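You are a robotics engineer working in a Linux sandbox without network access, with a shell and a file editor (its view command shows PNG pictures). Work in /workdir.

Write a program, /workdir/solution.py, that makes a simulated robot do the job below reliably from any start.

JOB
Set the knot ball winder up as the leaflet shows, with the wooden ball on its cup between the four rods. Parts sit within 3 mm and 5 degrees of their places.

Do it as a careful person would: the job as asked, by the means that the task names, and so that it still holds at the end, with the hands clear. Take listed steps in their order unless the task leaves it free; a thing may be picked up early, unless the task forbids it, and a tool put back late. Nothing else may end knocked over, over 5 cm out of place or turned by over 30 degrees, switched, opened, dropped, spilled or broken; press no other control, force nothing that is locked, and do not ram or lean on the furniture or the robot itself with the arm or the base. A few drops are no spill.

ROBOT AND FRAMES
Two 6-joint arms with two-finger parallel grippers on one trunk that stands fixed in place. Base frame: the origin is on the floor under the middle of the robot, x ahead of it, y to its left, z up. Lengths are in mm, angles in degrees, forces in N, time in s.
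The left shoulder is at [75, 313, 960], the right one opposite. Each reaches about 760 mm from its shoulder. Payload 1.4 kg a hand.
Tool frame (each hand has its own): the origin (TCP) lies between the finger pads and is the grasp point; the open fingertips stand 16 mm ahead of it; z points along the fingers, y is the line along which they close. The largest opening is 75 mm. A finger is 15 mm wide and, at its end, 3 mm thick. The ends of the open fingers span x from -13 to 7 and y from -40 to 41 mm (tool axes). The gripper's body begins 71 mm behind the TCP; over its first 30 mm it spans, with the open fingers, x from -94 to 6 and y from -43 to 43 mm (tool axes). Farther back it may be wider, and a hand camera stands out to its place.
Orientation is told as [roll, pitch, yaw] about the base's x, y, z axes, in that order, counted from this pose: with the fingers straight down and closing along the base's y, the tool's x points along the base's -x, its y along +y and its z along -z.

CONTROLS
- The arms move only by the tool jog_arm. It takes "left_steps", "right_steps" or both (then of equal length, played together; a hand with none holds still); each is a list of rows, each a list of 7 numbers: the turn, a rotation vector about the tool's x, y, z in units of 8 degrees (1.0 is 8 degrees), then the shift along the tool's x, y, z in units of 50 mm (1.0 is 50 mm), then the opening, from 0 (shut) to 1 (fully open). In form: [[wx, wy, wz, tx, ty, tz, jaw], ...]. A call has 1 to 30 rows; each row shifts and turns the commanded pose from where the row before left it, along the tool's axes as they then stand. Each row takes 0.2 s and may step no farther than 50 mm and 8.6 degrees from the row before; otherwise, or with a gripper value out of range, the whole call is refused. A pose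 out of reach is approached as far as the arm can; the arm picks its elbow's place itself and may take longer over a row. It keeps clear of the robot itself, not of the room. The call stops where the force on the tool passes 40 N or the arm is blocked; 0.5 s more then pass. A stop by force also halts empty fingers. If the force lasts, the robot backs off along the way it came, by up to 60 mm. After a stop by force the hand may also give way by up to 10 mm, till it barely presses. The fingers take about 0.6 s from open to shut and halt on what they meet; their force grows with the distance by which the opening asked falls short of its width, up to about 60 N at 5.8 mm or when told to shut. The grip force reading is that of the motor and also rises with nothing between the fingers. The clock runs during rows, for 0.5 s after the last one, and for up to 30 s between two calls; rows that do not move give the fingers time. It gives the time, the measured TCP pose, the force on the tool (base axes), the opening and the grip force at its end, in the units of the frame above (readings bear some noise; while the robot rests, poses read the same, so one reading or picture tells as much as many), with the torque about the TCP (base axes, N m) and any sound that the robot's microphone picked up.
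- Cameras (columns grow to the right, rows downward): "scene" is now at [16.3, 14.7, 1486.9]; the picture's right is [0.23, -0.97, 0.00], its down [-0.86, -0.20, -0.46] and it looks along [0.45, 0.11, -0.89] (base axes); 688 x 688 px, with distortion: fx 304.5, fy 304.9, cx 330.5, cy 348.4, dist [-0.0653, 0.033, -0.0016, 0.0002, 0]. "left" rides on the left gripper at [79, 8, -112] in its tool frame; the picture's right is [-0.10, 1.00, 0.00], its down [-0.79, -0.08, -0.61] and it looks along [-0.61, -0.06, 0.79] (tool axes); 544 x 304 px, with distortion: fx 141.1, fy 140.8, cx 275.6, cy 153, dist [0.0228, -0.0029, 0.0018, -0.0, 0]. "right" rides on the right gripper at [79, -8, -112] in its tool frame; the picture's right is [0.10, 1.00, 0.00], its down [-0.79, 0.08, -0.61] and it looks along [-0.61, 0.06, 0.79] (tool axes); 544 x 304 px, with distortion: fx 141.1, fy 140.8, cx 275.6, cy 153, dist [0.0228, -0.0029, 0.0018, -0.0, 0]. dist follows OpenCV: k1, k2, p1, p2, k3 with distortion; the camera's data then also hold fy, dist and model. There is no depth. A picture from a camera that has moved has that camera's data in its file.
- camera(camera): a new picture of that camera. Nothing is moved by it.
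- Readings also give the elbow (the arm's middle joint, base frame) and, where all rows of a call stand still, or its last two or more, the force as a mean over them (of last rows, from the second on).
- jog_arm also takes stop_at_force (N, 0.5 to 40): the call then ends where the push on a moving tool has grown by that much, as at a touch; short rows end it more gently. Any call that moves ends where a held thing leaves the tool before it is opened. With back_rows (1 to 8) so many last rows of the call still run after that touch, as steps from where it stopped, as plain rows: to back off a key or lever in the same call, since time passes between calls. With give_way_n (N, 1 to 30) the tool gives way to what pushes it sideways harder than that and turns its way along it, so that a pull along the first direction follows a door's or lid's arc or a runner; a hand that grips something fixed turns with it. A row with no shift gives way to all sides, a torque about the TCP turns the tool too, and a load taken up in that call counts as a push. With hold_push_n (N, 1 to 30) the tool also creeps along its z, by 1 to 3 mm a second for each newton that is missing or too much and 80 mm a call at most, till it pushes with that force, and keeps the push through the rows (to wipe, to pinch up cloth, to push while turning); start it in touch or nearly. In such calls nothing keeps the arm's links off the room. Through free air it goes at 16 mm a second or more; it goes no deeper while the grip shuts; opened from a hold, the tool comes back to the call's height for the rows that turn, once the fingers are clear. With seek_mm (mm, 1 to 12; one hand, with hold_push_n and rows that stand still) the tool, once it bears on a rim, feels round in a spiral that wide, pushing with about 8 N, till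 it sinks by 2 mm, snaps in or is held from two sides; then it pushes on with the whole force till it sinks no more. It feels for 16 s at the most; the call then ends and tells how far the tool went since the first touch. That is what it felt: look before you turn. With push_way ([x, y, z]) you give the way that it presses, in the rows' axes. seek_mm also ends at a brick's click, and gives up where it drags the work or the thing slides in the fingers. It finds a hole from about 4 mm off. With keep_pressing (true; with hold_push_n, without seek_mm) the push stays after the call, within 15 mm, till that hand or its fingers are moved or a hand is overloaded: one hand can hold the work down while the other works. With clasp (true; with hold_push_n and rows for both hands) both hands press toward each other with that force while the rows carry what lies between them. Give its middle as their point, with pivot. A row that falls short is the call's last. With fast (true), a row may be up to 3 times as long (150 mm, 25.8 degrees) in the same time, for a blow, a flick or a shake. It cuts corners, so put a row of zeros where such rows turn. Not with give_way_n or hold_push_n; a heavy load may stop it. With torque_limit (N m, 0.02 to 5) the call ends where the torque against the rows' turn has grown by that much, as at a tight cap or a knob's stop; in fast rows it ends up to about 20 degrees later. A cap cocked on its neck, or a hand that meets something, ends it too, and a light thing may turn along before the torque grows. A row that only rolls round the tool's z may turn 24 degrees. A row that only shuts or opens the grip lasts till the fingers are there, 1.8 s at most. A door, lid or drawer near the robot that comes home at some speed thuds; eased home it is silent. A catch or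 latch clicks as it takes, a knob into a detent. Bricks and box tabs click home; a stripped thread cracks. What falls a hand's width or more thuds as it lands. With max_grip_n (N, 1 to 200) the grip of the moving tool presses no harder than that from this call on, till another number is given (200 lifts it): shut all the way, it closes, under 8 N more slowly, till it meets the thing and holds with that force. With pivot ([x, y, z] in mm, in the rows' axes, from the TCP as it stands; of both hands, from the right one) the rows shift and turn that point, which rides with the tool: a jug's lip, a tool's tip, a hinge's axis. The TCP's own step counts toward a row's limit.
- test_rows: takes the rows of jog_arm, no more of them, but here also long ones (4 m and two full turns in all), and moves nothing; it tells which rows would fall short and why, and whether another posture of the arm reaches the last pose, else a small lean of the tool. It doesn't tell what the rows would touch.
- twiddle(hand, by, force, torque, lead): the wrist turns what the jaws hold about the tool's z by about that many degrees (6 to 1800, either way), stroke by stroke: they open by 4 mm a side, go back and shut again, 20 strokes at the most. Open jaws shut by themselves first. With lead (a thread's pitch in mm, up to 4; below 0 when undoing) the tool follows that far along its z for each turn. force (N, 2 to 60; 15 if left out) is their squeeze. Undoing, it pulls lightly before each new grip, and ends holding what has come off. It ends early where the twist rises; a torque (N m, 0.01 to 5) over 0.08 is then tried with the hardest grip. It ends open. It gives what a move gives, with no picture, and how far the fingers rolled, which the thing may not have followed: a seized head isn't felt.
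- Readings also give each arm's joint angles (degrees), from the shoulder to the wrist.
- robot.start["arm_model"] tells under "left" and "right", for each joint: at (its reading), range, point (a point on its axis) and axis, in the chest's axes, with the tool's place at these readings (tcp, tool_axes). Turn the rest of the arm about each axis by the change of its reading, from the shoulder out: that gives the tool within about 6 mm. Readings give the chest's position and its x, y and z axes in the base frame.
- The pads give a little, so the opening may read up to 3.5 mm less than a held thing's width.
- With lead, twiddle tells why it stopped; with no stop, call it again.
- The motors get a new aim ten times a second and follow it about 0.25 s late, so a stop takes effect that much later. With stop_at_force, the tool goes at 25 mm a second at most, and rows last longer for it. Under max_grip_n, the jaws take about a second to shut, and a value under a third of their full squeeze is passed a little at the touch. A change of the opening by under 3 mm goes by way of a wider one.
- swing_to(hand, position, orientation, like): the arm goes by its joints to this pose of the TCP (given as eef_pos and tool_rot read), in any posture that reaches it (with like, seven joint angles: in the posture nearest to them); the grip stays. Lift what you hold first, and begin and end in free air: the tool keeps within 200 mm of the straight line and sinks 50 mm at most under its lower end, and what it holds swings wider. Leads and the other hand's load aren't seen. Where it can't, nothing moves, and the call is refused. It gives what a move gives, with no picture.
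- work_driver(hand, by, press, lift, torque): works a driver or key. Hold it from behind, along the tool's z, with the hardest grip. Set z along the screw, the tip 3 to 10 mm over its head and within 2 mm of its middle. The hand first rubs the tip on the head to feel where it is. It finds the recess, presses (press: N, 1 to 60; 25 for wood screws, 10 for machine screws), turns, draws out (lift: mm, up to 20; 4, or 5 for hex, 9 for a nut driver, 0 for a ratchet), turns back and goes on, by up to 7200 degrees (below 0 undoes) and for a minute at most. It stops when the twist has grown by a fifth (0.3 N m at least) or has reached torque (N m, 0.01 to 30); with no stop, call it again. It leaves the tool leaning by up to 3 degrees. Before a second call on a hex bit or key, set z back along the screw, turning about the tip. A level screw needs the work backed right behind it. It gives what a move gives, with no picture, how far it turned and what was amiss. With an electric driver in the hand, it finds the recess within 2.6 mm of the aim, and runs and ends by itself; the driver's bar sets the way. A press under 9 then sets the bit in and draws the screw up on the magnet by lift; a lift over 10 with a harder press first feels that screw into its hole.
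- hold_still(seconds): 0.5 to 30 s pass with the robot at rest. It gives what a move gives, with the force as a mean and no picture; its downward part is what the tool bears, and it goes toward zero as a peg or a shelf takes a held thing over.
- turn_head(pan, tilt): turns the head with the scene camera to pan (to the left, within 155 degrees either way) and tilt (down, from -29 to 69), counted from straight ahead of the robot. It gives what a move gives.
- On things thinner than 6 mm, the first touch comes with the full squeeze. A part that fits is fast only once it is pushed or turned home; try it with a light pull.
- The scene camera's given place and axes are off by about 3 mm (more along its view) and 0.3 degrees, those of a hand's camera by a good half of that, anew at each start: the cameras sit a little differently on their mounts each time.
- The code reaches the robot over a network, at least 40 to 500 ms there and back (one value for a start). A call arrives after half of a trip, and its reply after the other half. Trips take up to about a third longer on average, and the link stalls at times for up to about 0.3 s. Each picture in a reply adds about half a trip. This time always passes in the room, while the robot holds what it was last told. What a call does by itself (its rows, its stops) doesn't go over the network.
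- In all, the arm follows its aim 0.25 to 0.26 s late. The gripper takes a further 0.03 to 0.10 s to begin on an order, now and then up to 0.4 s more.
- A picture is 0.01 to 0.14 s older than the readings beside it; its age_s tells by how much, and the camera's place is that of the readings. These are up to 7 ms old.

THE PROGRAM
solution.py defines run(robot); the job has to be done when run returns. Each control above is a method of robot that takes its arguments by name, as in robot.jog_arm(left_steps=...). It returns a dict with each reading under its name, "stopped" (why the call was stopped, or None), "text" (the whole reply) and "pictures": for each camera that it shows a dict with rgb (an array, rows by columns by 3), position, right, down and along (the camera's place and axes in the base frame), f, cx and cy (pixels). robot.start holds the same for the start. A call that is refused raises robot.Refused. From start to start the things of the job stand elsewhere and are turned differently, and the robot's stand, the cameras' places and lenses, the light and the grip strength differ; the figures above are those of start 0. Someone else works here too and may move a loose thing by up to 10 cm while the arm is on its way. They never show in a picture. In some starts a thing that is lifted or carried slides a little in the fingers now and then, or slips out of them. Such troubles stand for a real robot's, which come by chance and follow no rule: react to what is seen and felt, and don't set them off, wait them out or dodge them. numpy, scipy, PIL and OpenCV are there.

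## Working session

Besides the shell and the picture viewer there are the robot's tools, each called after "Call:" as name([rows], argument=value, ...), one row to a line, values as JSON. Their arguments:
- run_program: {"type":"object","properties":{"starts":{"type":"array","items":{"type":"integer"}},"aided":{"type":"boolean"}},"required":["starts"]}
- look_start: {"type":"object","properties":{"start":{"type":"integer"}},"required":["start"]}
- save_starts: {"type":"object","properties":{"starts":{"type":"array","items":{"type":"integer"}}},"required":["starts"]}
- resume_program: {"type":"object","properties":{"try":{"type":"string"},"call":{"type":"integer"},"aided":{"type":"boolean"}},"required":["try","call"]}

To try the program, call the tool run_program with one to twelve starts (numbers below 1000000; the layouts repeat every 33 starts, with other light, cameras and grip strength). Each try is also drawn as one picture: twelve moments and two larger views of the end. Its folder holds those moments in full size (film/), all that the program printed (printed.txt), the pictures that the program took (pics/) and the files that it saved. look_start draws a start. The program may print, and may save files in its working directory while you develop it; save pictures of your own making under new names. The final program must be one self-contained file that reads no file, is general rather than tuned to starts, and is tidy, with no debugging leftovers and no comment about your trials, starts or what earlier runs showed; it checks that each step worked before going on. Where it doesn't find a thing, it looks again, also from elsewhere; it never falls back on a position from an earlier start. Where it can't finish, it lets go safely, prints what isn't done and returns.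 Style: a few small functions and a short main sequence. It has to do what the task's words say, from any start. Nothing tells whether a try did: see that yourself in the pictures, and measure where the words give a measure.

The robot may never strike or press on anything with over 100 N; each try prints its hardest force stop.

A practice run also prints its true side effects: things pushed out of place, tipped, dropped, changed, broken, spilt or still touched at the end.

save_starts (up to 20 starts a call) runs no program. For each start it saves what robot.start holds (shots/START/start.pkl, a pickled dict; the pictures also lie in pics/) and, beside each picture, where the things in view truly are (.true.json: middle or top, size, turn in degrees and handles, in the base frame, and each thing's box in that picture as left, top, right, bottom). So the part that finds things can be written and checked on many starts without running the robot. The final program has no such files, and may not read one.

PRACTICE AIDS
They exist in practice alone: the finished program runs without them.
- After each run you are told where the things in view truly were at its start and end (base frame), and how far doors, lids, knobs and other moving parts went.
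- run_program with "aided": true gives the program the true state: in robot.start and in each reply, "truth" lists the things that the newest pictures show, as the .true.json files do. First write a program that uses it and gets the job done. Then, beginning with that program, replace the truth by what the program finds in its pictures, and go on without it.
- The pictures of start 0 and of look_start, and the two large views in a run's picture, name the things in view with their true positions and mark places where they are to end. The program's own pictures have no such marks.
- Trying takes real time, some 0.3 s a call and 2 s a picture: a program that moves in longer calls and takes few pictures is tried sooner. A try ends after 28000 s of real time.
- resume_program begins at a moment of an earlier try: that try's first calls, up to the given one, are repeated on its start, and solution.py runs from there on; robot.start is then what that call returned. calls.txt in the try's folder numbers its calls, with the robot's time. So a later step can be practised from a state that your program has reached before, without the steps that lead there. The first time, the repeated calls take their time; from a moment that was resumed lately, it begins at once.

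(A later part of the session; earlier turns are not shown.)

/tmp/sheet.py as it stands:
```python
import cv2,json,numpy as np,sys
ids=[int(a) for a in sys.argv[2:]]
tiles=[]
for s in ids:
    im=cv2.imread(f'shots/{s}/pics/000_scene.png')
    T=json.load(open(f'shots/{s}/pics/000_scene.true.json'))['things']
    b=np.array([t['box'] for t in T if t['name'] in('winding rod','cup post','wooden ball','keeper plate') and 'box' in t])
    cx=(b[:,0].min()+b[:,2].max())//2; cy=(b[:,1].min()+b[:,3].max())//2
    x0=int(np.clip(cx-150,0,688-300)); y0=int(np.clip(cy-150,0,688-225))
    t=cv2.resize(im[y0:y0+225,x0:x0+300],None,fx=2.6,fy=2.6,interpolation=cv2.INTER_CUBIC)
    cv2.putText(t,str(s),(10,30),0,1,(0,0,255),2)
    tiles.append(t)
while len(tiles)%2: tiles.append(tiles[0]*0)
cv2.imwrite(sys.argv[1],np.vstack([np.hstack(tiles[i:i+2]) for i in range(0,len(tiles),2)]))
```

```bash
cd /workdir; python3 -c "
import json,pickle
for s in range(33):
    T={}
    for c in ('scene','left','right'):
        for i,t in enumerate(json.load(open(f'shots/{s}/pics/000_{c}.true.json'))['things']):
            T[(t['name'],tuple(t['centre']))]=t
    T=list(T.values())
    d=pickle.load(open(f'shots/{s}/start.pkl','rb'))
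    import numpy as np
    rods=np.array([t['centre'] for t in T if t['name']=='winding rod'])
    print(s,len(rods),rods.mean(0).round(),[ (t['name'][:6],[int(v) for v in t['centre']],int(t['yaw']),t['tilt']) for t in T if t['name'] in('cup post','wooden ball','keeper plate','rod block','ball rest','leaflet')])
    if s in(2,3):print([t for t in T if t['name'] in('rod block','ball rest','leaflet')])
    p=d['pictures']
    if s<8: print('     ',p['scene']['f'],p['scene']['rgb'].shape,p['left']['f'],p['left']['rgb'].shape,p['right']['f'])
"; python3 /tmp/sheet.py /tmp/s1.png 9 10 13 14 15 19
```

```text
0 4 [544. 210. 805.] [('cup po', [455, 87, 761], 54, 0), ('wooden', [549, -89, 759], 157, 0), ('keeper', [460, -156, 753], 124, 0)]
      304.5 (688, 688, 3) 141.1 (304, 544, 3) 141.1
1 4 [517.  51. 805.] [('cup po', [546, 150, 761], 44, 0), ('wooden', [423, -296, 759], -137, 0), ('keeper', [412, -197, 753], -21, 0), ('rod bl', [493, 45, 751], -76, 0), ('ball r', [555, -235, 746], -90, 0)]
      365.8 (688, 688, 3) 141.1 (304, 544, 3) 141.1
2 4 [546. 128. 805.] [('cup po', [357, 102, 761], -169, 0), ('wooden', [498, -138, 759], -114, 38), ('keeper', [366, -177, 753], 63, 0), ('rod bl', [522, 125, 751], -84, 0), ('ball r', [505, -185, 746], -90, 0), ('leafle', [732, 71, 873], -89, 0)]
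[{'name': 'rod block', 'centre': [522.0, 125.0, 751.0], 'size': [84.0, 132.0, 22.0], 'yaw': -84.0, 'tilt': 0, 'foot_top_z': [740.0, 762.0], 'box': [419, 158, 485, 192]}, {'name': 'ball rest', 'centre': [505.0, -185.0, 746.0], 'size': [50.0, 50.0, 12.0], 'yaw': -90.0, 'tilt': 0, 'foot_top_z': [740.0, 752.0], 'box': [345, 159, 367, 174]}, {'name': 'leaflet', 'centre': [732.0, 71.0, 873.0], 'size': [420.0, 193.0, 265.0], 'yaw': -89.0, 'tilt': 0, 'foot_top_z': [740.0, 1005.0], 'box': [356, 191, 507, 299]}]
      305.3 (688, 688, 3) 141.1 (304, 544, 3) 141.1
3 4 [481. 184. 805.] [('cup po', [337, 136, 761], -14, 0), ('wooden', [518, -61, 759], 146, 0), ('keeper', [526, 68, 753], -171, 0), ('rod bl', [460, 196, 751], -118, 0), ('ball r', [455, -135, 746], -90, 0), ('leafle', [682, -87, 873], -88, 0)]
[{'name': 'rod block', 'centre': [460.0, 196.0, 751.0], 'size': [84.0, 132.0, 22.0], 'yaw': -118.0, 'tilt': 0, 'foot_top_z': [740.0, 762.0], 'box': [338, 144, 386, 180]}, {'name': 'ball rest', 'centre': [455.0, -135.0, 746.0], 'size': [50.0, 50.0, 12.0], 'yaw': -90.0, 'tilt': 0, 'foot_top_z': [740.0, 752.0], 'box': [236, 148, 253, 165]}, {'name': 'leaflet', 'centre': [682.0, -87.0, 873.0], 'size': [420.0, 193.0, 265.0], 'yaw': -88.0, 'tilt': 0, 'foot_top_z': [740.0, 1005.0], 'box': [163, 185, 329, 309]}]
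      293.1 (688, 688, 3) 141.1 (304, 544, 3) 141.1
4 4 [380. 278. 805.] [('cup po', [294, 175, 761], -75, 0), ('wooden', [469, -24, 759], 156, 0), ('keeper', [380, -196, 753], -176, 0), ('rod bl', [358, 270, 751], -70, 0), ('ball r', [455, -85, 746], -90, 0)]
      314.8 (688, 688, 3) 141.1 (304, 544, 3) 141.1
5 4 [398. 148. 805.] [('cup po', [503, 31, 761], 99, 0), ('wooden', [332, -237, 759], -127, 0), ('keeper', [547, -94, 753], 87, 0), ('rod bl', [378, 136, 751], -59, 0), ('ball r', [455, -185, 746], -90, 0), ('leafle', [703, -55, 873], -93, 0)]
      335.4 (688, 688, 3) 141.1 (304, 544, 3) 141.1
6 4 [494. 110. 805.] [('cup po', [649, 163, 761], -20, 0), ('wooden', [427, -206, 767], -71, 0), ('keeper', [481, -364, 753], -103, 0), ('rod bl', [469, 110, 751], -91, 0), ('ball r', [427, -206, 746], -71, 0)]
      334.2 (688, 688, 3) 141.1 (304, 544, 3) 141.1
7 4 [499. 169. 805.] [('cup po', [353, 224, 761], 121, 0), ('wooden', [499, -82, 759], 52, 114), ('keeper', [408, -258, 753], 62, 0), ('ball r', [455, -135, 746], -90, 0), ('rod bl', [476, 175, 751], -105, 0), ('leafle', [699, -14, 873], -92, 0)]
      385.3 (688, 688, 3) 141.1 (304, 544, 3) 141.1
8 4 [465. 168. 805.] [('cup po', [589, -17, 761], -180, 0), ('wooden', [423, -180, 759], 103, 0), ('keeper', [405, -279, 753], -161, 0), ('ball r', [505, -185, 746], -90, 0), ('rod bl', [441, 166, 751], -85, 0)]
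9 4 [518. 209. 805.] [('cup po', [593, 121, 761], 58, 0), ('wooden', [541, -67, 759], 81, 0), ('keeper', [536, -233, 753], 161, 0), ('ball r', [555, -135, 746], -90, 0), ('rod bl', [494, 207, 751], -85, 0)]
10 4 [498. 220. 805.] [('cup po', [616, 79, 761], 62, 0), ('wooden', [644, -9, 759], -57, 0), ('keeper', [399, -241, 753], -140, 0), ('ball r', [555, -135, 746], -90, 0), ('rod bl', [475, 215, 751], -76, 0)]
11 4 [560. 172. 805.] [('cup po', [522, 76, 761], -61, 0), ('wooden', [538, -241, 759], 90, 0), ('keeper', [489, -156, 753], 95, 0), ('ball r', [605, -185, 746], -90, 0), ('rod bl', [536, 168, 751], -82, 0)]
12 4 [506. 132. 805.] [('cup po', [356, 149, 761], -75, 0), ('wooden', [538, -198, 767], -125, 0), ('keeper', [417, -181, 753], -154, 0), ('rod bl', [483, 134, 751], -94, 0), ('ball r', [538, -198, 746], -125, 0)]
13 4 [482. 166. 805.] [('cup po', [495, -105, 761], -164, 0), ('wooden', [392, -239, 767], -85, 0), ('keeper', [480, -180, 753], -27, 0), ('ball r', [392, -239, 746], -85, 0), ('rod bl', [459, 170, 751], -100, 0)]
14 4 [528.  83. 805.] [('cup po', [382, -195, 761], 65, 0), ('wooden', [563, -174, 759], 179, 0), ('keeper', [462, -381, 753], 98, 0), ('ball r', [505, -235, 746], -90, 0), ('rod bl', [506, 93, 751], -115, 0)]
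15 4 [284. 165. 805.] [('cup po', [341, 337, 761], -91, 0), ('wooden', [292, -235, 759], -132, 0), ('keeper', [395, -52, 753], -121, 0), ('rod bl', [260, 169, 751], -99, 0), ('ball r', [355, -135, 746], -90, 0), ('leafle', [614, -54, 873], -87, 0)]
16 4 [398. 182. 805.] [('cup po', [492, 60, 761], -119, 0), ('wooden', [493, -74, 759], 31, 0), ('keeper', [463, -212, 753], 109, 0), ('rod bl', [378, 195, 751], -124, 0), ('ball r', [455, -135, 746], -90, 0)]
17 4 [511. 194. 805.] [('cup po', [356, 169, 761], -9, 0), ('wooden', [515, -120, 759], 10, 0), ('keeper', [435, -258, 753], -58, 0), ('ball r', [455, -135, 746], -90, 0), ('rod bl', [488, 192, 751], -85, 0), ('leafle', [699, 74, 873], -96, 0)]
18 4 [421. 166. 805.] [('cup po', [517, 54, 761], 103, 0), ('wooden', [563, -88, 759], 87, 78), ('keeper', [371, -186, 753], -80, 0), ('rod bl', [399, 176, 751], -115, 0), ('ball r', [455, -135, 746], -90, 0), ('leafle', [705, 56, 873], -84, 0)]
19 4 [474.  92. 805.] [('cup po', [502, 180, 761], -110, 0), ('wooden', [474, -344, 759], 152, 0), ('keeper', [420, -197, 753], 111, 0), ('rod bl', [451, 89, 751], -84, 0), ('ball r', [555, -235, 746], -90, 0)]
20 4 [323. 178. 805.] [('cup po', [430, 330, 761], -31, 0), ('wooden', [453, -70, 759], 159, 0), ('keeper', [371, -280, 753], -69, 0), ('rod bl', [299, 178, 751], -90, 0), ('ball r', [405, -135, 746], -90, 0), ('leafle', [629, 115, 873], -83, 0)]
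21 4 [509. 149. 805.] [('cup po', [562, 31, 761], 81, 0), ('wooden', [553, -23, 759], -82, 0), ('keeper', [333, -113, 753], 159, 0), ('ball r', [455, -135, 746], -90, 0), ('rod bl', [487, 140, 751], -67, 0), ('leafle', [719, 62, 873], -86, 0)]
22 4 [476. 160. 805.] [('cup po', [518, 74, 761], -27, 0), ('wooden', [494, -15, 759], 105, 0), ('keeper', [413, -257, 753], 37, 0), ('ball r', [455, -135, 746], -90, 0), ('rod bl', [452, 165, 751], -103, 0), ('leafle', [658, 101, 873], -91, 0)]
23 4 [501. 164. 805.] [('cup po', [331, 233, 761], 168, 0), ('wooden', [529, -193, 759], 114, 0), ('keeper', [330, -184, 753], 30, 0), ('rod bl', [477, 163, 751], -87, 0), ('ball r', [455, -135, 746], -90, 0), ('leafle', [675, 25, 873], -91, 0)]
24 4 [346. 140. 805.] [('cup po', [435, 123, 761], -132, 0), ('wooden', [447, -253, 759], 43, 0), ('keeper', [309, -175, 753], -6, 0), ('rod bl', [321, 139, 751], -87, 0), ('ball r', [405, -185, 746], -90, 0), ('leafle', [638, 13, 873], -99, 0)]
25 4 [459. 164. 805.] [('cup po', [518, 255, 761], -104, 0), ('wooden', [498, -287, 759], -150, 0), ('keeper', [378, -176, 753], -1, 0), ('rod bl', [436, 158, 751], -76, 0), ('ball r', [505, -185, 746], -90, 0)]
26 4 [528. 110. 805.] [('cup po', [553, -26, 761], -26, 0), ('wooden', [557, -143, 767], -61, 0), ('keeper', [476, -367, 753], 159, 0), ('ball r', [557, -143, 746], -61, 0), ('rod bl', [505, 117, 751], -107, 0)]
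27 4 [450. 159. 805.] [('cup po', [399, 313, 761], -157, 0), ('wooden', [485, -113, 767], -112, 0), ('keeper', [587, 116, 753], 180, 0), ('rod bl', [426, 161, 751], -95, 0), ('ball r', [485, -113, 746], -112, 0)]
28 4 [456. 130. 805.] [('cup po', [493, 253, 761], 44, 0), ('wooden', [407, -263, 759], -51, 0), ('keeper', [334, -179, 753], 86, 0), ('rod bl', [433, 128, 751], -84, 0), ('ball r', [455, -185, 746], -90, 0)]
29 4 [532. 186. 805.] [('cup po', [459, 65, 761], -31, 0), ('wooden', [522, -250, 759], -177, 0), ('keeper', [673, 19, 753], -72, 0), ('rod bl', [510, 176, 751], -68, 0), ('ball r', [605, -185, 746], -90, 0)]
30 4 [467. 117. 805.] [('cup po', [514, 4, 761], -6, 0), ('wooden', [455, -272, 759], 129, 0), ('keeper', [391, -180, 753], 76, 0), ('ball r', [505, -185, 746], -90, 0), ('rod bl', [447, 130, 751], -123, 0), ('leafle', [694, 11, 873], -80, 0)]
31 4 [464. 157. 805.] [('cup po', [451, 294, 761], 25, 0), ('wooden', [503, -39, 759], -90, 86), ('keeper', [461, -264, 753], -7, 0), ('ball r', [455, -135, 746], -90, 0), ('rod bl', [440, 156, 751], -88, 0)]
32 4 [572. 136. 805.] [('cup po', [462, 38, 761], -145, 0), ('wooden', [595, -83, 759], 39, 0), ('keeper', [404, -254, 753], 58, 0), ('ball r', [505, -185, 746], -90, 0), ('rod bl', [548, 140, 751], -101, 0), ('leafle', [771, -102, 873], -83, 0)]
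```

Call:
look_start(start=7)

```text
t: 0.0
left_eef_pos: [234.3, 493.2, 990.2]
left_tool_rot: [0.4, -0.2, 0.3]
left_contact_force: [0.8, -0.2, 0.9]
left_ft_torque: [0.02, 0.01, 0.03]
left_width: 74.9
left_grasp_force: 0.0
left_joint angles: [-41.5, 3.8, 0.0, 98.3, 77.5, 90.2, -41.2]
left_elbow: [88.1, 325.0, 1223.2]
right_eef_pos: [318.4, -105.5, 988.2]
right_tool_rot: [1.3, -1.0, 0.1]
right_contact_force: [0.1, -0.2, 0.2]
right_ft_torque: [0.0, -0.02, -0.02]
right_width: 74.9
right_grasp_force: 0.0
right_joint angles: [32.5, 18.0, 0.0, 81.6, 78.9, 89.4, 32.4]
right_elbow: [145.9, -244.9, 1211.0]
chest position: [0.2, 0.0, 960.0]
chest axes: [[1.0, -0.0004, 0.0], [0.0004, 1.0, 0.0], [0.0, 0.0, 1.0]]
head pan, tilt: [-3.6, 51.1]
pictures: runs/003_start7/pics/000_scene.png, runs/003_start7/pics/000_right.png, runs/003_start7/pics/000_left.png
```

View /workdir/runs/003_start7/pics/000_scene.png

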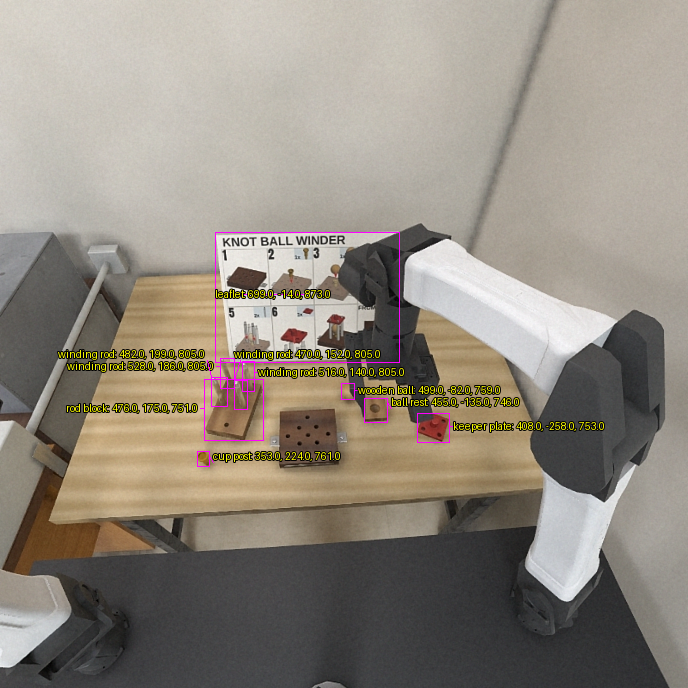

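```bash
cd /workdir; python3 -c "
import cv2,numpy as np
ims=[cv2.resize(cv2.imread(f'shots/{s}/pics/000_{c}.png'),None,fx=2,fy=2,interpolation=cv2.INTER_CUBIC) for s,c in((3,'right'),(15,'left'))]
cv2.imwrite('/tmp/a.png',np.vstack(ims))"
```

```text
(no output)
```

View /tmp/a.png

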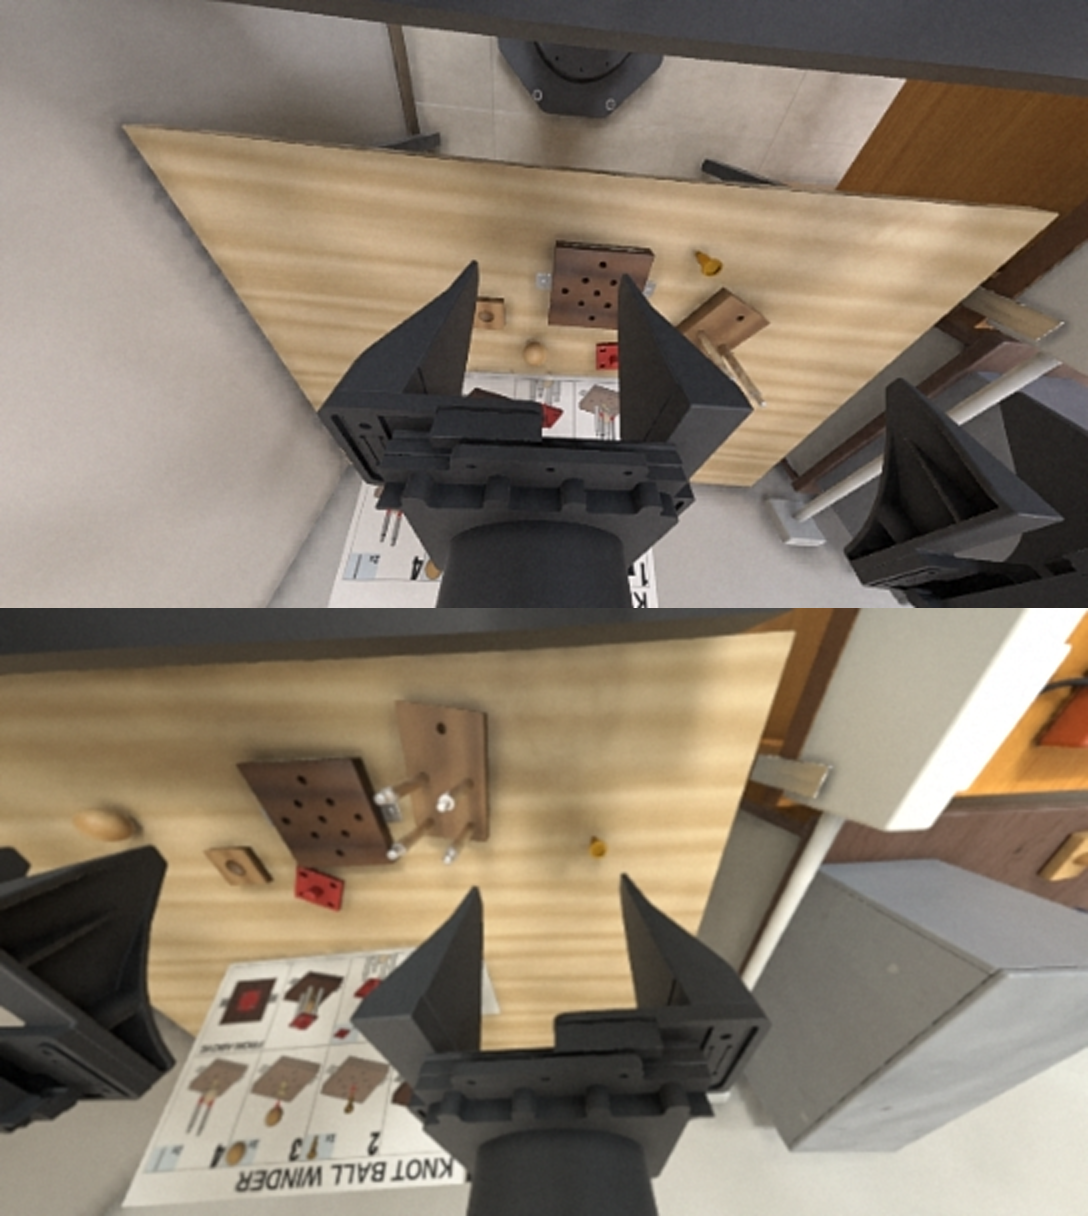

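```bash
mkdir -p /workdir/dev; cd /workdir; cat > dev/kin.py <<'E'
import numpy as np
from scipy.spatial.transform import Rotation as Rot
DOWN=np.diag([-1.,1.,-1.])
def rpy2R(r): return Rot.from_euler('xyz',r,degrees=True).as_matrix()@DOWN
def R2rpy(R): return Rot.from_matrix(R@DOWN).as_euler('xyz',degrees=True)
class Kin:
    def __init__(s,start,hand):
        m=start['arm_model'][hand]; idx=[0,1,3,4,5,6]
        C=np.array(start['chest axes']).T; c=np.array(start['chest position'])
        s.at=np.array(m['at'])[idx]; s.range=np.array(m['range'])[idx]
        s.pt=np.array(m['point'])[idx]@C.T+c; s.ax=np.array(m['axis'])[idx]@C.T
        s.ax/=np.linalg.norm(s.ax,axis=1)[:,None]
        s.tcp=C@np.array(m['tcp'])+c; s.R=Rot.from_matrix(C@np.array(m['tool_axes']).T).as_matrix()
    def fk(s,q,jac=False):
        R=np.eye(3);t=np.zeros(3);P=[];A=[]
        for i in range(6):
            P.append(R@s.pt[i]+t);A.append(R@s.ax[i])
            Ri=Rot.from_rotvec(s.ax[i]*np.radians(q[i]-s.at[i])).as_matrix()
            t=R@(s.pt[i]-Ri@s.pt[i])+t;R=R@Ri
        p=R@s.tcp+t
        if jac: return p,R@s.R,np.array([np.r_[np.cross(a,p-o),a] for a,o in zip(A,P)]).T,np.array(P)
        return p,R@s.R
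    def ik(s,p,R,q=None):
        q=s.at.copy() if q is None else np.array(q,float)
        W=np.array([1,1,1,200,200,200.])
        for _ in range(60):
            a,B,J,_=s.fk(q,True)
            e=np.r_[p-a,Rot.from_matrix(R@B.T).as_rotvec()]*W
            if np.linalg.norm(e)<.05:break
            J=J*W[:,None]
            d=np.degrees(np.linalg.solve(J.T@J+100*np.eye(6),J.T@e))
            q=np.clip(q+d*min(1,20/abs(d).max()),s.range[:,0],s.range[:,1])
        return q,np.linalg.norm(e)
def tilted(az,tilt):
    return Rot.from_euler('z',az,degrees=True).as_matrix()@Rot.from_euler('y',-tilt,degrees=True).as_matrix()@DOWN
E
python3 -c "
import sys;sys.path.insert(0,'dev')
from kin import *;import pickle
d=pickle.load(open('shots/7/start.pkl','rb'))
k=Kin(d,'left');print(k.fk(k.at)[0],R2rpy(k.fk(k.at)[1]),d['left_eef_pos'],d['left_tool_rot'])
for z in (760,850,900,950):
  for t in (0,15,25,35,45):
    out=[]
    for r in range(200,760,10):
        q,e=k.ik(np.array([60+r,300,z]),tilted(0,t),[0,30,80,40,90,0])
        if e<.5: out.append((r,q))
    print(z,t,out[0][0],out[0][1].round(),out[-1][0],out[-1][1].round())
"
cat > solution.py <<'E'
import numpy as np, os, sys, time
def run(robot):
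    print(os.getcwd(), os.listdir('.'), os.path.exists('/workdir/dev/kin.py'), sys.version)
    print([a for a in dir(robot) if not a.startswith('_')])
    t=time.time()
    r=robot.jog_arm(right_steps=[[0,0,0,0,0,-0.5,1]])
    print(time.time()-t, r['text'], list(r), list(r.get('pictures',{})))
    t=time.time()
    r=robot.jog_arm(right_steps=[[0,0,0,0,0,0,1]])
    print(time.time()-t, r['text'])
    r=robot.swing_to(hand='right',position=[250,-450,980],orientation=[0,0,0])
    print(r['text'])
    t=time.time()
    r=robot.camera(camera='scene')
    print(time.time()-t, r['text'], list(r))
    r=robot.turn_head(pan=0,tilt=50)
    print(r['text'], list(r.get('pictures',{})))
    r=robot.test_rows(right_steps=[[0,0,0,-10,0,0,1]])
    print(r)
    r=robot.hold_still(seconds=0.5)
    print(r)
E
```

```text
[234.39732 493.2064  990.2    ] [ 0.39764706 -0.21018352  0.28002762] [234.3, 493.2, 990.2] [0.4, -0.2, 0.3]
760 0 200 [ -0.  19. 142.  20.  90.  -0.] 490 [-0. 82. 21. 77. 90. -0.]
760 15 200 [ -0.   7. 156.   1.  90.  -0.] 550 [-0. 78. 29. 58. 90. -0.]
760 25 200 [ -0.   2. 166. -13.  90.  -0.] 590 [-0. 77. 33. 46. 90. -0.]
760 35 210 [ -0.   3. 174. -32.  90.  -0.] 630 [-0. 78. 34. 33. 90. -0.]
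760 45 250 [ -0.  17. 174. -55.  90.  -0.] 670 [-0. 82. 30. 23. 90. -0.]
850 0 200 [ -0.   2. 134.  44.  90.  -0.] 470 [-0. 67. 31. 82. 90. -0.]
850 15 200 [ -0. -13. 146.  32.  90.  -0.] 530 [-0. 65. 34. 66. 90. -0.]
850 25 200 [ -0. -24. 155.  24.  90.  -0.] 580 [-0. 70. 25. 60. 90. -0.]
850 35 200 [ -0. -35. 163.  17.  90.  -0.] 620 [-0. 69. 31. 45. 90. -0.]
850 45 200 [ -0. -48. 172.  12.  90.  -0.] 660 [-0. 70. 33. 32. 90. -0.]
900 0 200 [ -0.  -3. 126.  57.  90.  -0.] 450 [-0. 58. 36. 86. 90. -0.]
900 15 200 [ -0. -18. 138.  46.  90.  -0.] 520 [-0. 64. 25. 77. 90. -0.]
900 25 200 [ -0. -29. 145.  39.  90.  -0.] 560 [-0. 61. 32. 62. 90. -0.]
900 35 200 [ -0. -40. 153.  32.  90.  -0.] 610 [-0. 66. 24. 54. 90. -0.]
900 45 200 [ -0. -53. 161.  27.  90.  -0.] 650 [-0. 66. 31. 39. 90. -0.]
950 0 200 [ -0.  -6. 117.  69.  90.  -0.] 410 [-0. 44. 50. 86. 90. -0.]
950 15 200 [ -0. -20. 127.  58.  90.  -0.] 500 [-0. 61. 18. 86. 90. -0.]
950 25 200 [ -0. -31. 135.  51.  90.  -0.] 540 [-0. 56. 30. 69. 90. -0.]
950 35 200 [ -0. -41. 142.  44.  90.  -0.] 590 [-0. 60. 25. 60. 90. -0.]
950 45 200 [ -0. -53. 149.  38.  90.  -0.] 630 [-0. 58. 34. 43. 90. -0.]
```

Call:
run_program(starts=[7], aided=true)

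```text
start 7: the program ran to its end; ended at 6 s after 7 calls; force stops 0; side effects: none; picture: runs/004_start7/film.png
truly, at the start (base frame, mm): winding rod middle [528.0, 186.0, 805.0], turned -105.0 degrees; winding rod middle [516.0, 140.0, 805.0], turned -105.0 degrees; winding rod middle [482.0, 199.0, 805.0], turned -105.0 degrees; winding rod middle [470.0, 152.0, 805.0], turned -105.0 degrees; cup post middle [353.0, 224.0, 761.0], turned 121.0 degrees; wooden ball middle [499.0, -82.0, 759.0], turned 52.0 degrees; keeper plate middle [408.0, -258.0, 753.0], turned 62.0 degrees; cord end fuser plug middle [330.0, 603.0, 830.0], turned 180.0 degrees; ball rest middle [455.0, -135.0, 746.0], turned -90.0 degrees; cord end fuser cord middle [329.0, 691.0, 760.0]; rod block middle [476.0, 175.0, 751.0], turned -105.0 degrees; cord end fuser middle [250.0, 850.0, 813.0], turned 180.0 degrees; leaflet middle [699.0, -14.0, 873.0], turned -92.0 degrees; fuser power key middle [325.0, 880.0, 792.0], slid to -0.0 (shut 0.0, open 2.0)
truly, at the end (base frame, mm): winding rod middle [528.0, 186.0, 805.0], turned -105.0 degrees; winding rod middle [516.0, 140.0, 805.0], turned -105.0 degrees; winding rod middle [482.0, 199.0, 805.0], turned -105.0 degrees; winding rod middle [470.0, 152.0, 805.0], turned -105.0 degrees; cup post middle [353.0, 224.0, 761.0], turned 121.0 degrees; wooden ball middle [499.0, -82.0, 759.0], turned 52.0 degrees; keeper plate middle [408.0, -258.0, 753.0], turned 62.0 degrees; cord end fuser plug middle [330.0, 603.0, 830.0], turned 180.0 degrees; cord end fuser cord middle [329.0, 691.0, 760.0]; cord end fuser middle [250.0, 850.0, 813.0], turned 180.0 degrees; ball rest middle [455.0, -135.0, 746.0], turned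 -90.0 degrees; fuser power key middle [325.0, 880.0, 792.0], slid to -0.0 (shut 0.0, open 2.0)
truly, parts that move: fuser power key slides from 0 (shut) to 2 (open) mm: -0 at the start, -0 to -0 on the way, -0 at the end
_force': 0.0, 'left_joint angles': [-41.4, 3.8, 0.0, 98.3, 77.5, 90.2, -41.2], 'left_elbow': [88.1, 325.0, 1223.2], 'right_eef_pos': [261.5, -440.1, 980.6], 'right_tool_rot': [-0.5, -0.1, 3.4], 'right_contact_force': [6.6, 5.6, 2.3], 'right_mean force': [6.87, 5.67, 1.59], 'right_ft_torque': [-0.02, -0.01, -0.05], 'right_width': 74.9, 'right_grasp_force': 0.1, 'right_joint angles': [-29.1, 1.6, 0.0, 102.9, 75.2, 90.3, -32.5], 'right_elbow': [84.1, -313.0, 1224.1], 'the right forearm leant on something, up to 11 N': '', 'chest position': [0.4, 0.4, 960.0], 'chest axes': [[1.0, 0.0, -0.0002], [0.0, 1.0, -0.0004], [0.0002, 0.0004, 1.0]], 'head pan, tilt': [0.0, 50.1], 'truth': [{'name': 'winding rod', 'centre': [528.0, 186.0, 805.0], 'size': [12.0, 12.0, 116.0], 'yaw': -105.0, 'tilt': 0, 'foot_top_z': [747.0, 863.0]}, {'name': 'winding rod', 'centre': [516.0, 140.0, 805.0], 'size': [12.0, 12.0, 116.0], 'yaw': -105.0, 'tilt': 0, 'foot_top_z': [747.0, 863.0]}, {'name': 'winding rod', 'centre': [482.0, 199.0, 805.0], 'size': [12.0, 12.0, 116.0], 'yaw': -105.0, 'tilt': 0, 'foot_top_z': [747.0, 863.0]}, {'name': 'winding rod', 'centre': [470.0, 152.0, 805.0], 'size': [12.0, 12.0, 116.0], 'yaw': -105.0, 'tilt': 0, 'foot_top_z': [747.0, 863.0]}, {'name': 'cup post', 'centre': [353.0, 224.0, 761.0], 'size': [22.0, 22.0, 42.0], 'yaw': 121.0, 'tilt': 0, 'foot_top_z': [740.0, 782.0]}, {'name': 'wooden ball', 'centre': [499.0, -82.0, 759.0], 'size': [38.0, 38.0, 38.0], 'yaw': 52.0, 'tilt': 114, 'foot_top_z': [733.0, 785.0]}, {'name': 'keeper plate', 'centre': [408.0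, -258.0, 753.0], 'size': [56.0, 56.0, 26.0], 'yaw': 62.0, 'tilt': 0, 'foot_top_z': [740.0, 766.0]}, {'name': 'cord end fuser plug', 'centre': [330.0, 603.0, 830.0], 'size': [36.0, 40.0, 43.0], 'yaw': 180.0, 'tilt': 90, 'foot_top_z': [810.0, 850.0]}, {'name': 'cord end fuser cord', 'centre': [329.0, 691.0, 760.0], 'corners': [[331.0, 613.0, 779.0], [331.0, 613.0, 786.0], [310.0, 790.0, 770.0], [310.0, 790.0, 770.0]], 'top_z': 800.0}, {'name': 'cord end fuser', 'centre': [250.0, 850.0, 813.0], 'size': [220.0, 120.0, 125.0], 'yaw': 180.0, 'tilt': 0, 'foot_top_z': [750.0, 875.0]}, {'name': 'ball rest', 'centre': [455.0, -135.0, 746.0], 'size': [50.0, 50.0, 12.0], 'yaw': -90.0, 'tilt': 0, 'foot_top_z': [740.0, 752.0]}, {'name': 'fuser power key', 'centre': [325.0, 880.0, 792.0], 'handles': [[325.0, 880.0, 794.0]], 'moves': 'slides', 'axis': [0.0, 0.0, -1.0], 'now': -0.0, 'shut_open': [0.0, 2.0]}], 'pictures': {}}
```

```bash
cd /workdir; ls -R runs/004_start7; cat runs/004_start7/calls.txt; cut -c1-400 runs/004_start7/printed.txt | grep -v '^left_'
```

```text
runs/004_start7:
calls.txt
film
film.png
pics
printed.txt
solution.py

runs/004_start7/film:
00_0s.png
01_0s.png
02_0s.png
03_3s.png
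04_3s.png
05_3s.png
06_3s.png
07_3s.png
08_3s.png
09_6s.png
10_6s.png
11_6s.png

runs/004_start7/pics:
000_left.json
000_left.png
000_right.json
000_right.png
000_scene.json
000_scene.png
004_scene.json
004_scene.png
1 0.8 s jog_arm
2 1.6 s jog_arm
3 3.2 s swing_to
4 3.3 s camera
5 4.5 s turn_head
6 4.7 s test_rows
7 5.8 s hold_still
/workdir/runs/004_start7 ['.link', 'solution.py', 'printed.txt', 'pics'] True 3.13.15 (main, Aug  5 2026, 12:25:43) [GCC 15.3.0]
['Refused', 'start']
0.6604721546173096 t: 0.8
right_eef_pos: [317.6, -106.0, 1013.3]
right_tool_rot: [1.6, -1.3, 0.1]
right_contact_force: [-5.6, -3.6, -4.5]
right_ft_torque: [0.03, -0.11, 0.01]
right_width: 74.9
right_grasp_force: 0.1
right_joint angles: [32.5, 18.1, 0.0, 75.8, 84.2, 89.4, 32.4]
right_elbow: [145.9, -244.9, 1211.0]
right joints allow a turn about the tool's z of: [80.0, -160.0]
chest position: [0.2, 0.0, 960.0]
chest axes: [[1.0, 0.0, 0.0], [0.0, 1.0, 0.0], [0.0, 0.0, 1.0]]
head pan, tilt: [-3.6, 51.1] ['stopped', 'text', 't', 'left_eef_pos', 'left_tool_rot', 'left_contact_force', 'left_ft_torque', 'left_width', 'left_grasp_force', 'left_joint angles', 'left_elbow', 'right_eef_pos', 'right_tool_rot', 'right_contact_force', 'right_ft_torque', 'right_width', 'right_grasp_force', 'right_joint angles', 'right_elbow', "right joints allow a turn about the tool's z of", 'ch
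0.6126124858856201 t: 1.6
right_eef_pos: [317.9, -106.0, 1013.4]
right_tool_rot: [1.6, -1.4, 0.1]
right_contact_force: [-3.2, -1.7, -2.4]
right_mean force: [-2.8, -2.12, -2.3]
right_ft_torque: [0.06, 0.0, 0.0]
right_width: 74.9
right_grasp_force: 0.1
right_joint angles: [32.4, 18.1, 0.0, 75.8, 84.1, 89.4, 32.4]
right_elbow: [145.9, -244.9, 1211.0]
right joints allow a turn about the tool's z of: [80.0, -160.0]
chest position: [0.2, 0.0, 960.0]
chest axes: [[1.0, 0.0, 0.0], [0.0, 1.0, 0.0], [0.0, 0.0, 1.0]]
head pan, tilt: [-3.6, 51.1]
t: 3.2
right_eef_pos: [261.9, -440.3, 980.6]
right_tool_rot: [-0.5, -0.3, 3.5]
right_contact_force: [8.4, 4.9, 3.1]
right_ft_torque: [-0.02, 0.06, -0.03]
right_width: 74.9
right_grasp_force: 0.0
right_joint angles: [-29.1, 1.6, 0.0, 102.9, 75.1, 90.3, -32.6]
right_elbow: [84.1, -313.0, 1224.1]
the right forearm leant on something, up to 12 N
chest position: [0.4, 0.4, 960.0]
chest axes: [[1.0, -0.0001, -0.0002], [0.0001, 1.0, -0.0005], [0.0002, 0.0005, 1.0]]
head pan, tilt: [-3.6, 51.1]
1.0369741916656494 taken ['stopped', 'text', 'taken', 'truth', 'pictures']
t: 4.5
right_eef_pos: [261.5, -440.1, 980.6]
right_tool_rot: [-0.5, -0.1, 3.4]
right_contact_force: [6.5, 5.0, 2.1]
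right_ft_torque: [-0.02, 0.04, 0.01]
right_width: 74.9
right_grasp_force: 0.0
right_joint angles: [-29.1, 1.6, 0.0, 102.9, 75.2, 90.3, -32.5]
right_elbow: [84.1, -313.0, 1224.1]
the right forearm leant on something, up to 13 N
chest position: [0.4, 0.4, 960.0]
chest axes: [[1.0, 0.0, -0.0002], [0.0, 1.0, -0.0004], [0.0002, 0.0004, 1.0]]
head pan, tilt: [0.0, 50.1] []
{'stopped': None, 'text': 'right hand would fall short: row 1 (row 1: joint 4 at its end (1 is at the shoulder); short by 331.0 mm and 0.0 degrees; no clear posture reaches the last pose from here)', 'right hand would fall short': 'row 1 (row 1: joint 4 at its end (1 is at the shoulder); short by 331.0 mm and 0.0 degrees; no clear posture reaches the last pose from here)', 'truth': [{'name': 'wind
{'stopped': None, 'text': 't: 5.8\nleft_eef_pos: [234.4, 493.1, 990.3]\nleft_tool_rot: [0.4, -0.2, 0.2]\nleft_contact_force: [-0.1, -0.8, -0.1]\nleft_mean force: [0.34, 0.02, 0.02]\nleft_ft_torque: [0.0, -0.01, 0.03]\nleft_width: 74.9\nleft_grasp_force: 0.0\nleft_joint angles: [-41.4, 3.8, 0.0, 98.3, 77.5, 90.2, -41.2]\nleft_elbow: [88.1, 325.0, 1223.2]\nright_eef_pos: [261.5, -440.1, 980.6]\nrigh
```

View /workdir/runs/004_start7/film.png

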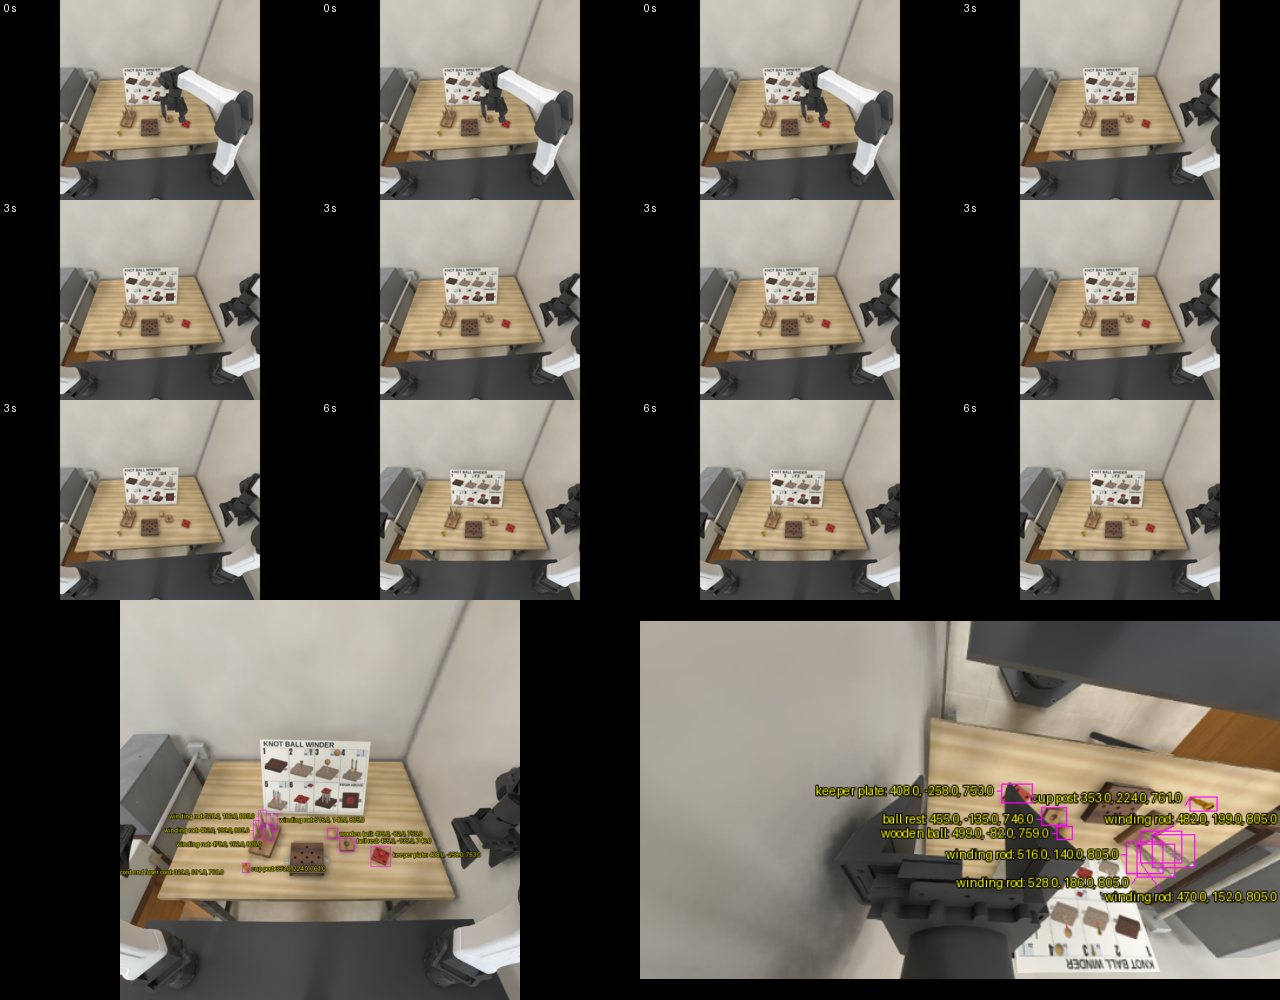

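```bash
cd /workdir; cat > dev/lib.py <<'E'
import numpy as np, pickle
from kin import *
np.set_printoptions(precision=2,suppress=True,linewidth=160)
class Arm:
    def __init__(s,robot,hand):
        s.r=robot;s.h=hand;s.k=Kin(robot.start,hand) if 'arm_model' in robot.start else None
        s.read(robot.start);s.cp,s.cR=s.p.copy(),s.R.copy();s.jaw=s.w/75
        s.sh=np.array([60,300 if hand=='left' else -300.])
    def read(s,r):
        h=s.h;s.last=r
        s.p=np.array(r[h+'_eef_pos']);s.R=rpy2R(r[h+'_tool_rot']);s.w=r[h+'_width'];s.f=np.array(r[h+'_contact_force'])
        s.q=np.array(r[h+'_joint angles'])[[0,1,3,4,5,6]]
    def rows(s,p,R,jaw,step=30,turn=7):
        w=Rot.from_matrix(s.cR.T@R).as_rotvec()
        n=int(max(1,np.ceil(np.linalg.norm(p-s.cp)/step),np.ceil(np.degrees(np.linalg.norm(w))/turn)))
        out=[];Rc=s.cR
        for i in range(n):
            out.append([*(np.degrees(w)/n/8),*(Rc.T@(p-s.cp)/n/50),jaw])
            Rc=Rc@Rot.from_rotvec(w/n).as_matrix()
        s.cp,s.cR=np.array(p,float),R
        return [[float(v) for v in r] for r in out]
    def go(s,p=None,R=None,jaw=None,step=30,still=0,**kw):
        p=s.cp if p is None else np.array(p,float);R=s.cR if R is None else R
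        if jaw is not None:s.jaw=jaw
        rows=s.rows(p,R,min(1,s.jaw),step)+[[0]*6+[min(1,s.jaw)]]*still
        r=s.r.jog_arm(**{s.h+'_steps':rows},**kw);s.read(r)
        extra=[l for l in r['text'].split('\n') if ':' not in l or not l.startswith(('t:','left_','right_','chest','head','left joints','right joints'))]
        print(f"{r['t']:6.1f} {s.h[0]} cmd {s.cp} err {s.p-s.cp} rot {np.degrees(Rot.from_matrix(s.R@s.cR.T).as_rotvec())} f {s.f} w {s.w} q {s.q}",r['stopped'] or '',*extra)
        return r
    def az(s,p): return np.degrees(np.arctan2(p[1]-s.sh[1],p[0]-s.sh[0]))
    def pic(s,tag,cam=None):
        r=s.r.camera(camera=cam or s.h);P=r['pictures'][cam or s.h]
        pickle.dump(dict(pic=P,p=s.p,R=s.R,q=s.q,w=s.w,cp=s.cp,cR=s.cR,truth=r.get('truth'),hand=s.h),open(f'{tag}.pkl','wb'))
        return P
def truth(r,name): return [np.array(t['centre']) for t in r['truth'] if t['name']==name]
E
cat > solution.py <<'E'
import sys; sys.path.insert(0,'/workdir/dev')
from lib import *
def run(robot):
    L,Rr=Arm(robot,'left'),Arm(robot,'right')
    Rr.go([220,-300,1080],tilted(0,0)); L.go([220,300,1080],tilted(0,0))
    robot.turn_head(pan=0,tilt=52); L.pic('scene0','scene')
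    S=robot.start
    base=np.array([405,15,765.])
    keep=truth(S,'keeper plate')[0];post=truth(S,'cup post')[0];ball=truth(S,'wooden ball')[0];rods=np.mean(truth(S,'winding rod'),0)
    a=Rr
    Ro=tilted(a.az(base),20)
    a.go(base+[0,0,150],Ro); a.pic('base150')
    a.go(base+[0,0,60]); a.pic('base60')
    for i in range(10): a.go(a.cp+[0.5,0,0])
    for i in range(10): a.go(a.cp+[0,0.5,0])
    for i in range(6): a.go(a.cp+[0,-1,0])
    for i in range(6): a.go(a.cp+[0,0,-1])
    a.go(base+[60,30,35],tilted(a.az(base),5)); a.pic('base_close')
    a.go(base+[0,0,100]);
    a.go(keep+[0,0,100],tilted(0,10)); a.pic('keep100')
    a.go(keep+[70,0,25],tilted(0,10)); a.pic('keep_close')
    a.go(keep+[45,0,25],tilted(0,35)); a.pic('keep_side')
    a.go(keep+[0,0,150],tilted(0,20))
    a.go([500,-130,900],tilted(20,35)); a.pic('leaf1')
    a.go([220,-300,1080],tilted(0,0))
    a=L
    a.go(post+[0,0,200],tilted(a.az(post),10))
    a.go(post+[0,0,60]); a.pic('post60')
    a.go(post+[50,-10,45],tilted(a.az(post),35)); a.pic('post_close')
    a.go(post+[0,0,200],tilted(a.az(post),35))
    a.go(rods+[0,0,110],tilted(a.az(rods),35)); a.pic('rods1')
    a.go(rods+[30,0,100],tilted(a.az(rods),25)); a.pic('rods2')
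    a.go([530,40,930],tilted(-20,35)); a.pic('leaf2')
    a.go([220,300,1080],tilted(0,0))
E
```

```text
(no output)
```

Call:
run_program(starts=[7], aided=true)

```text
start 7: the program ran to its end; ended at 68 s after 66 calls; force stops 1, the hardest at 40 N; side effects: none; picture: runs/005_start7/film.png
truly, at the start (base frame, mm): winding rod middle [528.0, 186.0, 805.0], turned -105.0 degrees; winding rod middle [516.0, 140.0, 805.0], turned -105.0 degrees; winding rod middle [482.0, 199.0, 805.0], turned -105.0 degrees; winding rod middle [470.0, 152.0, 805.0], turned -105.0 degrees; cup post middle [353.0, 224.0, 761.0], turned 121.0 degrees; wooden ball middle [499.0, -82.0, 759.0], turned 52.0 degrees; keeper plate middle [408.0, -258.0, 753.0], turned 62.0 degrees; cord end fuser plug middle [330.0, 603.0, 830.0], turned 180.0 degrees; ball rest middle [455.0, -135.0, 746.0], turned -90.0 degrees; cord end fuser cord middle [329.0, 691.0, 760.0]; rod block middle [476.0, 175.0, 751.0], turned -105.0 degrees; cord end fuser middle [250.0, 850.0, 813.0], turned 180.0 degrees; leaflet middle [699.0, -14.0, 873.0], turned -92.0 degrees; fuser power key middle [325.0, 880.0, 792.0], slid to -0.0 (shut 0.0, open 2.0)
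truly, at the end (base frame, mm): winding rod middle [530.0, 191.0, 805.0], turned -116.0 degrees; winding rod middle [520.0, 145.0, 805.0], turned -97.0 degrees; winding rod middle [483.0, 202.0, 805.0], turned -108.0 degrees; winding rod middle [474.0, 155.0, 805.0], turned -106.0 degrees; cup post middle [353.0, 224.0, 761.0], turned 121.0 degrees; wooden ball middle [499.0, -82.0, 759.0], turned 52.0 degrees; keeper plate middle [555.0, -251.0, 753.0], turned 52.0 degrees; ball rest middle [455.0, -135.0, 746.0], turned -90.0 degrees; cord end fuser cord middle [329.0, 691.0, 760.0]; rod block middle [478.0, 179.0, 751.0], turned -102.0 degrees
truly, parts that move: fuser power key slides from 0 (shut) to 2 (open) mm: -0 at the start, -0 to -0 on the way, -0 at the end
 778.] err [65.  72.5  2.4] rot [ 10.67 -12.52   0.85] f [-1.7 -0.4 -0.3] w 74.9 q [ 13.1  35.2 122.7 -26.5  91.3  15.2] stopped in row 4 (right hand): the force on the tool passed its limit at 40 N (the readings are from after the stop); the commanded pose is now the measured one stops so far: 1, the hardest at 40 N stopped in row 4 (right hand): the force on the tool passed its limit at 40 N (the readings are from after the stop); the commanded pose is now the measured one
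  46.5 r cmd [ 408. -258.  903.] err [ 35.4  50.2 -25.5] rot [ 10.42 -10.08   0.53] f [ 0.2  0.2 -2.4] w 74.9 q [ 10.3  13.1 117.4  17.9  85.7  12.9]  stops so far: 1, the hardest at 40 N
  48.3 r cmd [ 500. -130.  900.] err [28.2 44.  23.6] rot [ 11.06 -10.2    0.31] f [-5.7 -2.8  0. ] w 74.9 q [ 23.   23.8 100.2   7.3  86.9   6.3]  stops so far: 1, the hardest at 40 N
  51.7 r cmd [ 220. -300. 1080.] err [ 13.4  18.7 -67.6] rot [ 10.34 -11.2    0.72] f [ 1.2  0.7 -0.2] w 74.9 q [ -3.5 -21.3 114.   76.7  79.   -3.2]  stops so far: 1, the hardest at 40 N
  53.7 l cmd [353. 224. 961.] err [ 11.5 100.6 -43.2] rot [ 1.02 -0.78  0.25] f [-1.   0.4  1.2] w 74.9 q [ -3.2   8.3 109.   52.3  87.9 -17.5]  stops so far: 1, the hardest at 40 N
  55.3 l cmd [353. 224. 821.] err [ 14.8 101.  -42.4] rot [ 0.99 -0.88  0.06] f [0.4 0.9 2.5] w 74.9 q [ -3.3  24.1 124.6  20.9  87.9 -17.7]  stops so far: 1, the hardest at 40 N
  56.9 l cmd [403. 214. 806.] err [ -6.2 103.2 -46.3] rot [1.52 4.36 1.31] f [-7.5 -2.4 18.4] w 74.6 q [ -5.1  22.8 138.8 -10.7  81.2 -16.2]  stops so far: 1, the hardest at 40 N
  58.9 l cmd [353. 224. 961.] err [ 10.3  97.7 -53.5] rot [0.18 0.37 0.5 ] f [ 1.1  0.3 -2.7] w 74.9 q [ -8.2 -10.3 134.4  23.2  77.7 -18.6]  stops so far: 1, the hardest at 40 N
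  60.8 l cmd [499.   169.25 915.  ] err [  7.3   98.55 -46.  ] rot [-0.06 -0.19 -0.11] f [-4.8  0.3 -0.4] w 74.9 q [  2.2  22.7 107.5  15.6  81.7 -12. ]  stops so far: 1, the hardest at 40 N
  62.0 l cmd [529.   169.25 905.  ] err [ 11.6   97.95 -42.  ] rot [-0.11 -1.32  0.12] f [-7.2  0.9 -0.4] w 74.9 q [  3.1  36.   85.2  33.1  84.4 -12.1]  stops so far: 1, the hardest at 40 N
  63.8 l cmd [530.  40. 930.] err [  9.   99.5 -52.8] rot [ 0.66  0.82 -0.47] f [ 7.6 -2.7 -0.2] w 74.9 q [18.4 33.9 87.8 24.3 89.1 -1.9]  stops so far: 1, the hardest at 40 N
  67.7 l cmd [ 220.  300. 1080.] err [ 12.5  95.4 -51.9] rot [-0.4 -0.3 -0. ] f [-2.4 -3.3 -4.2] w 74.9 q [-24.2  -6.9 100.   86.8  89.5 -24.1]  stops so far: 1, the hardest at 40 N
```

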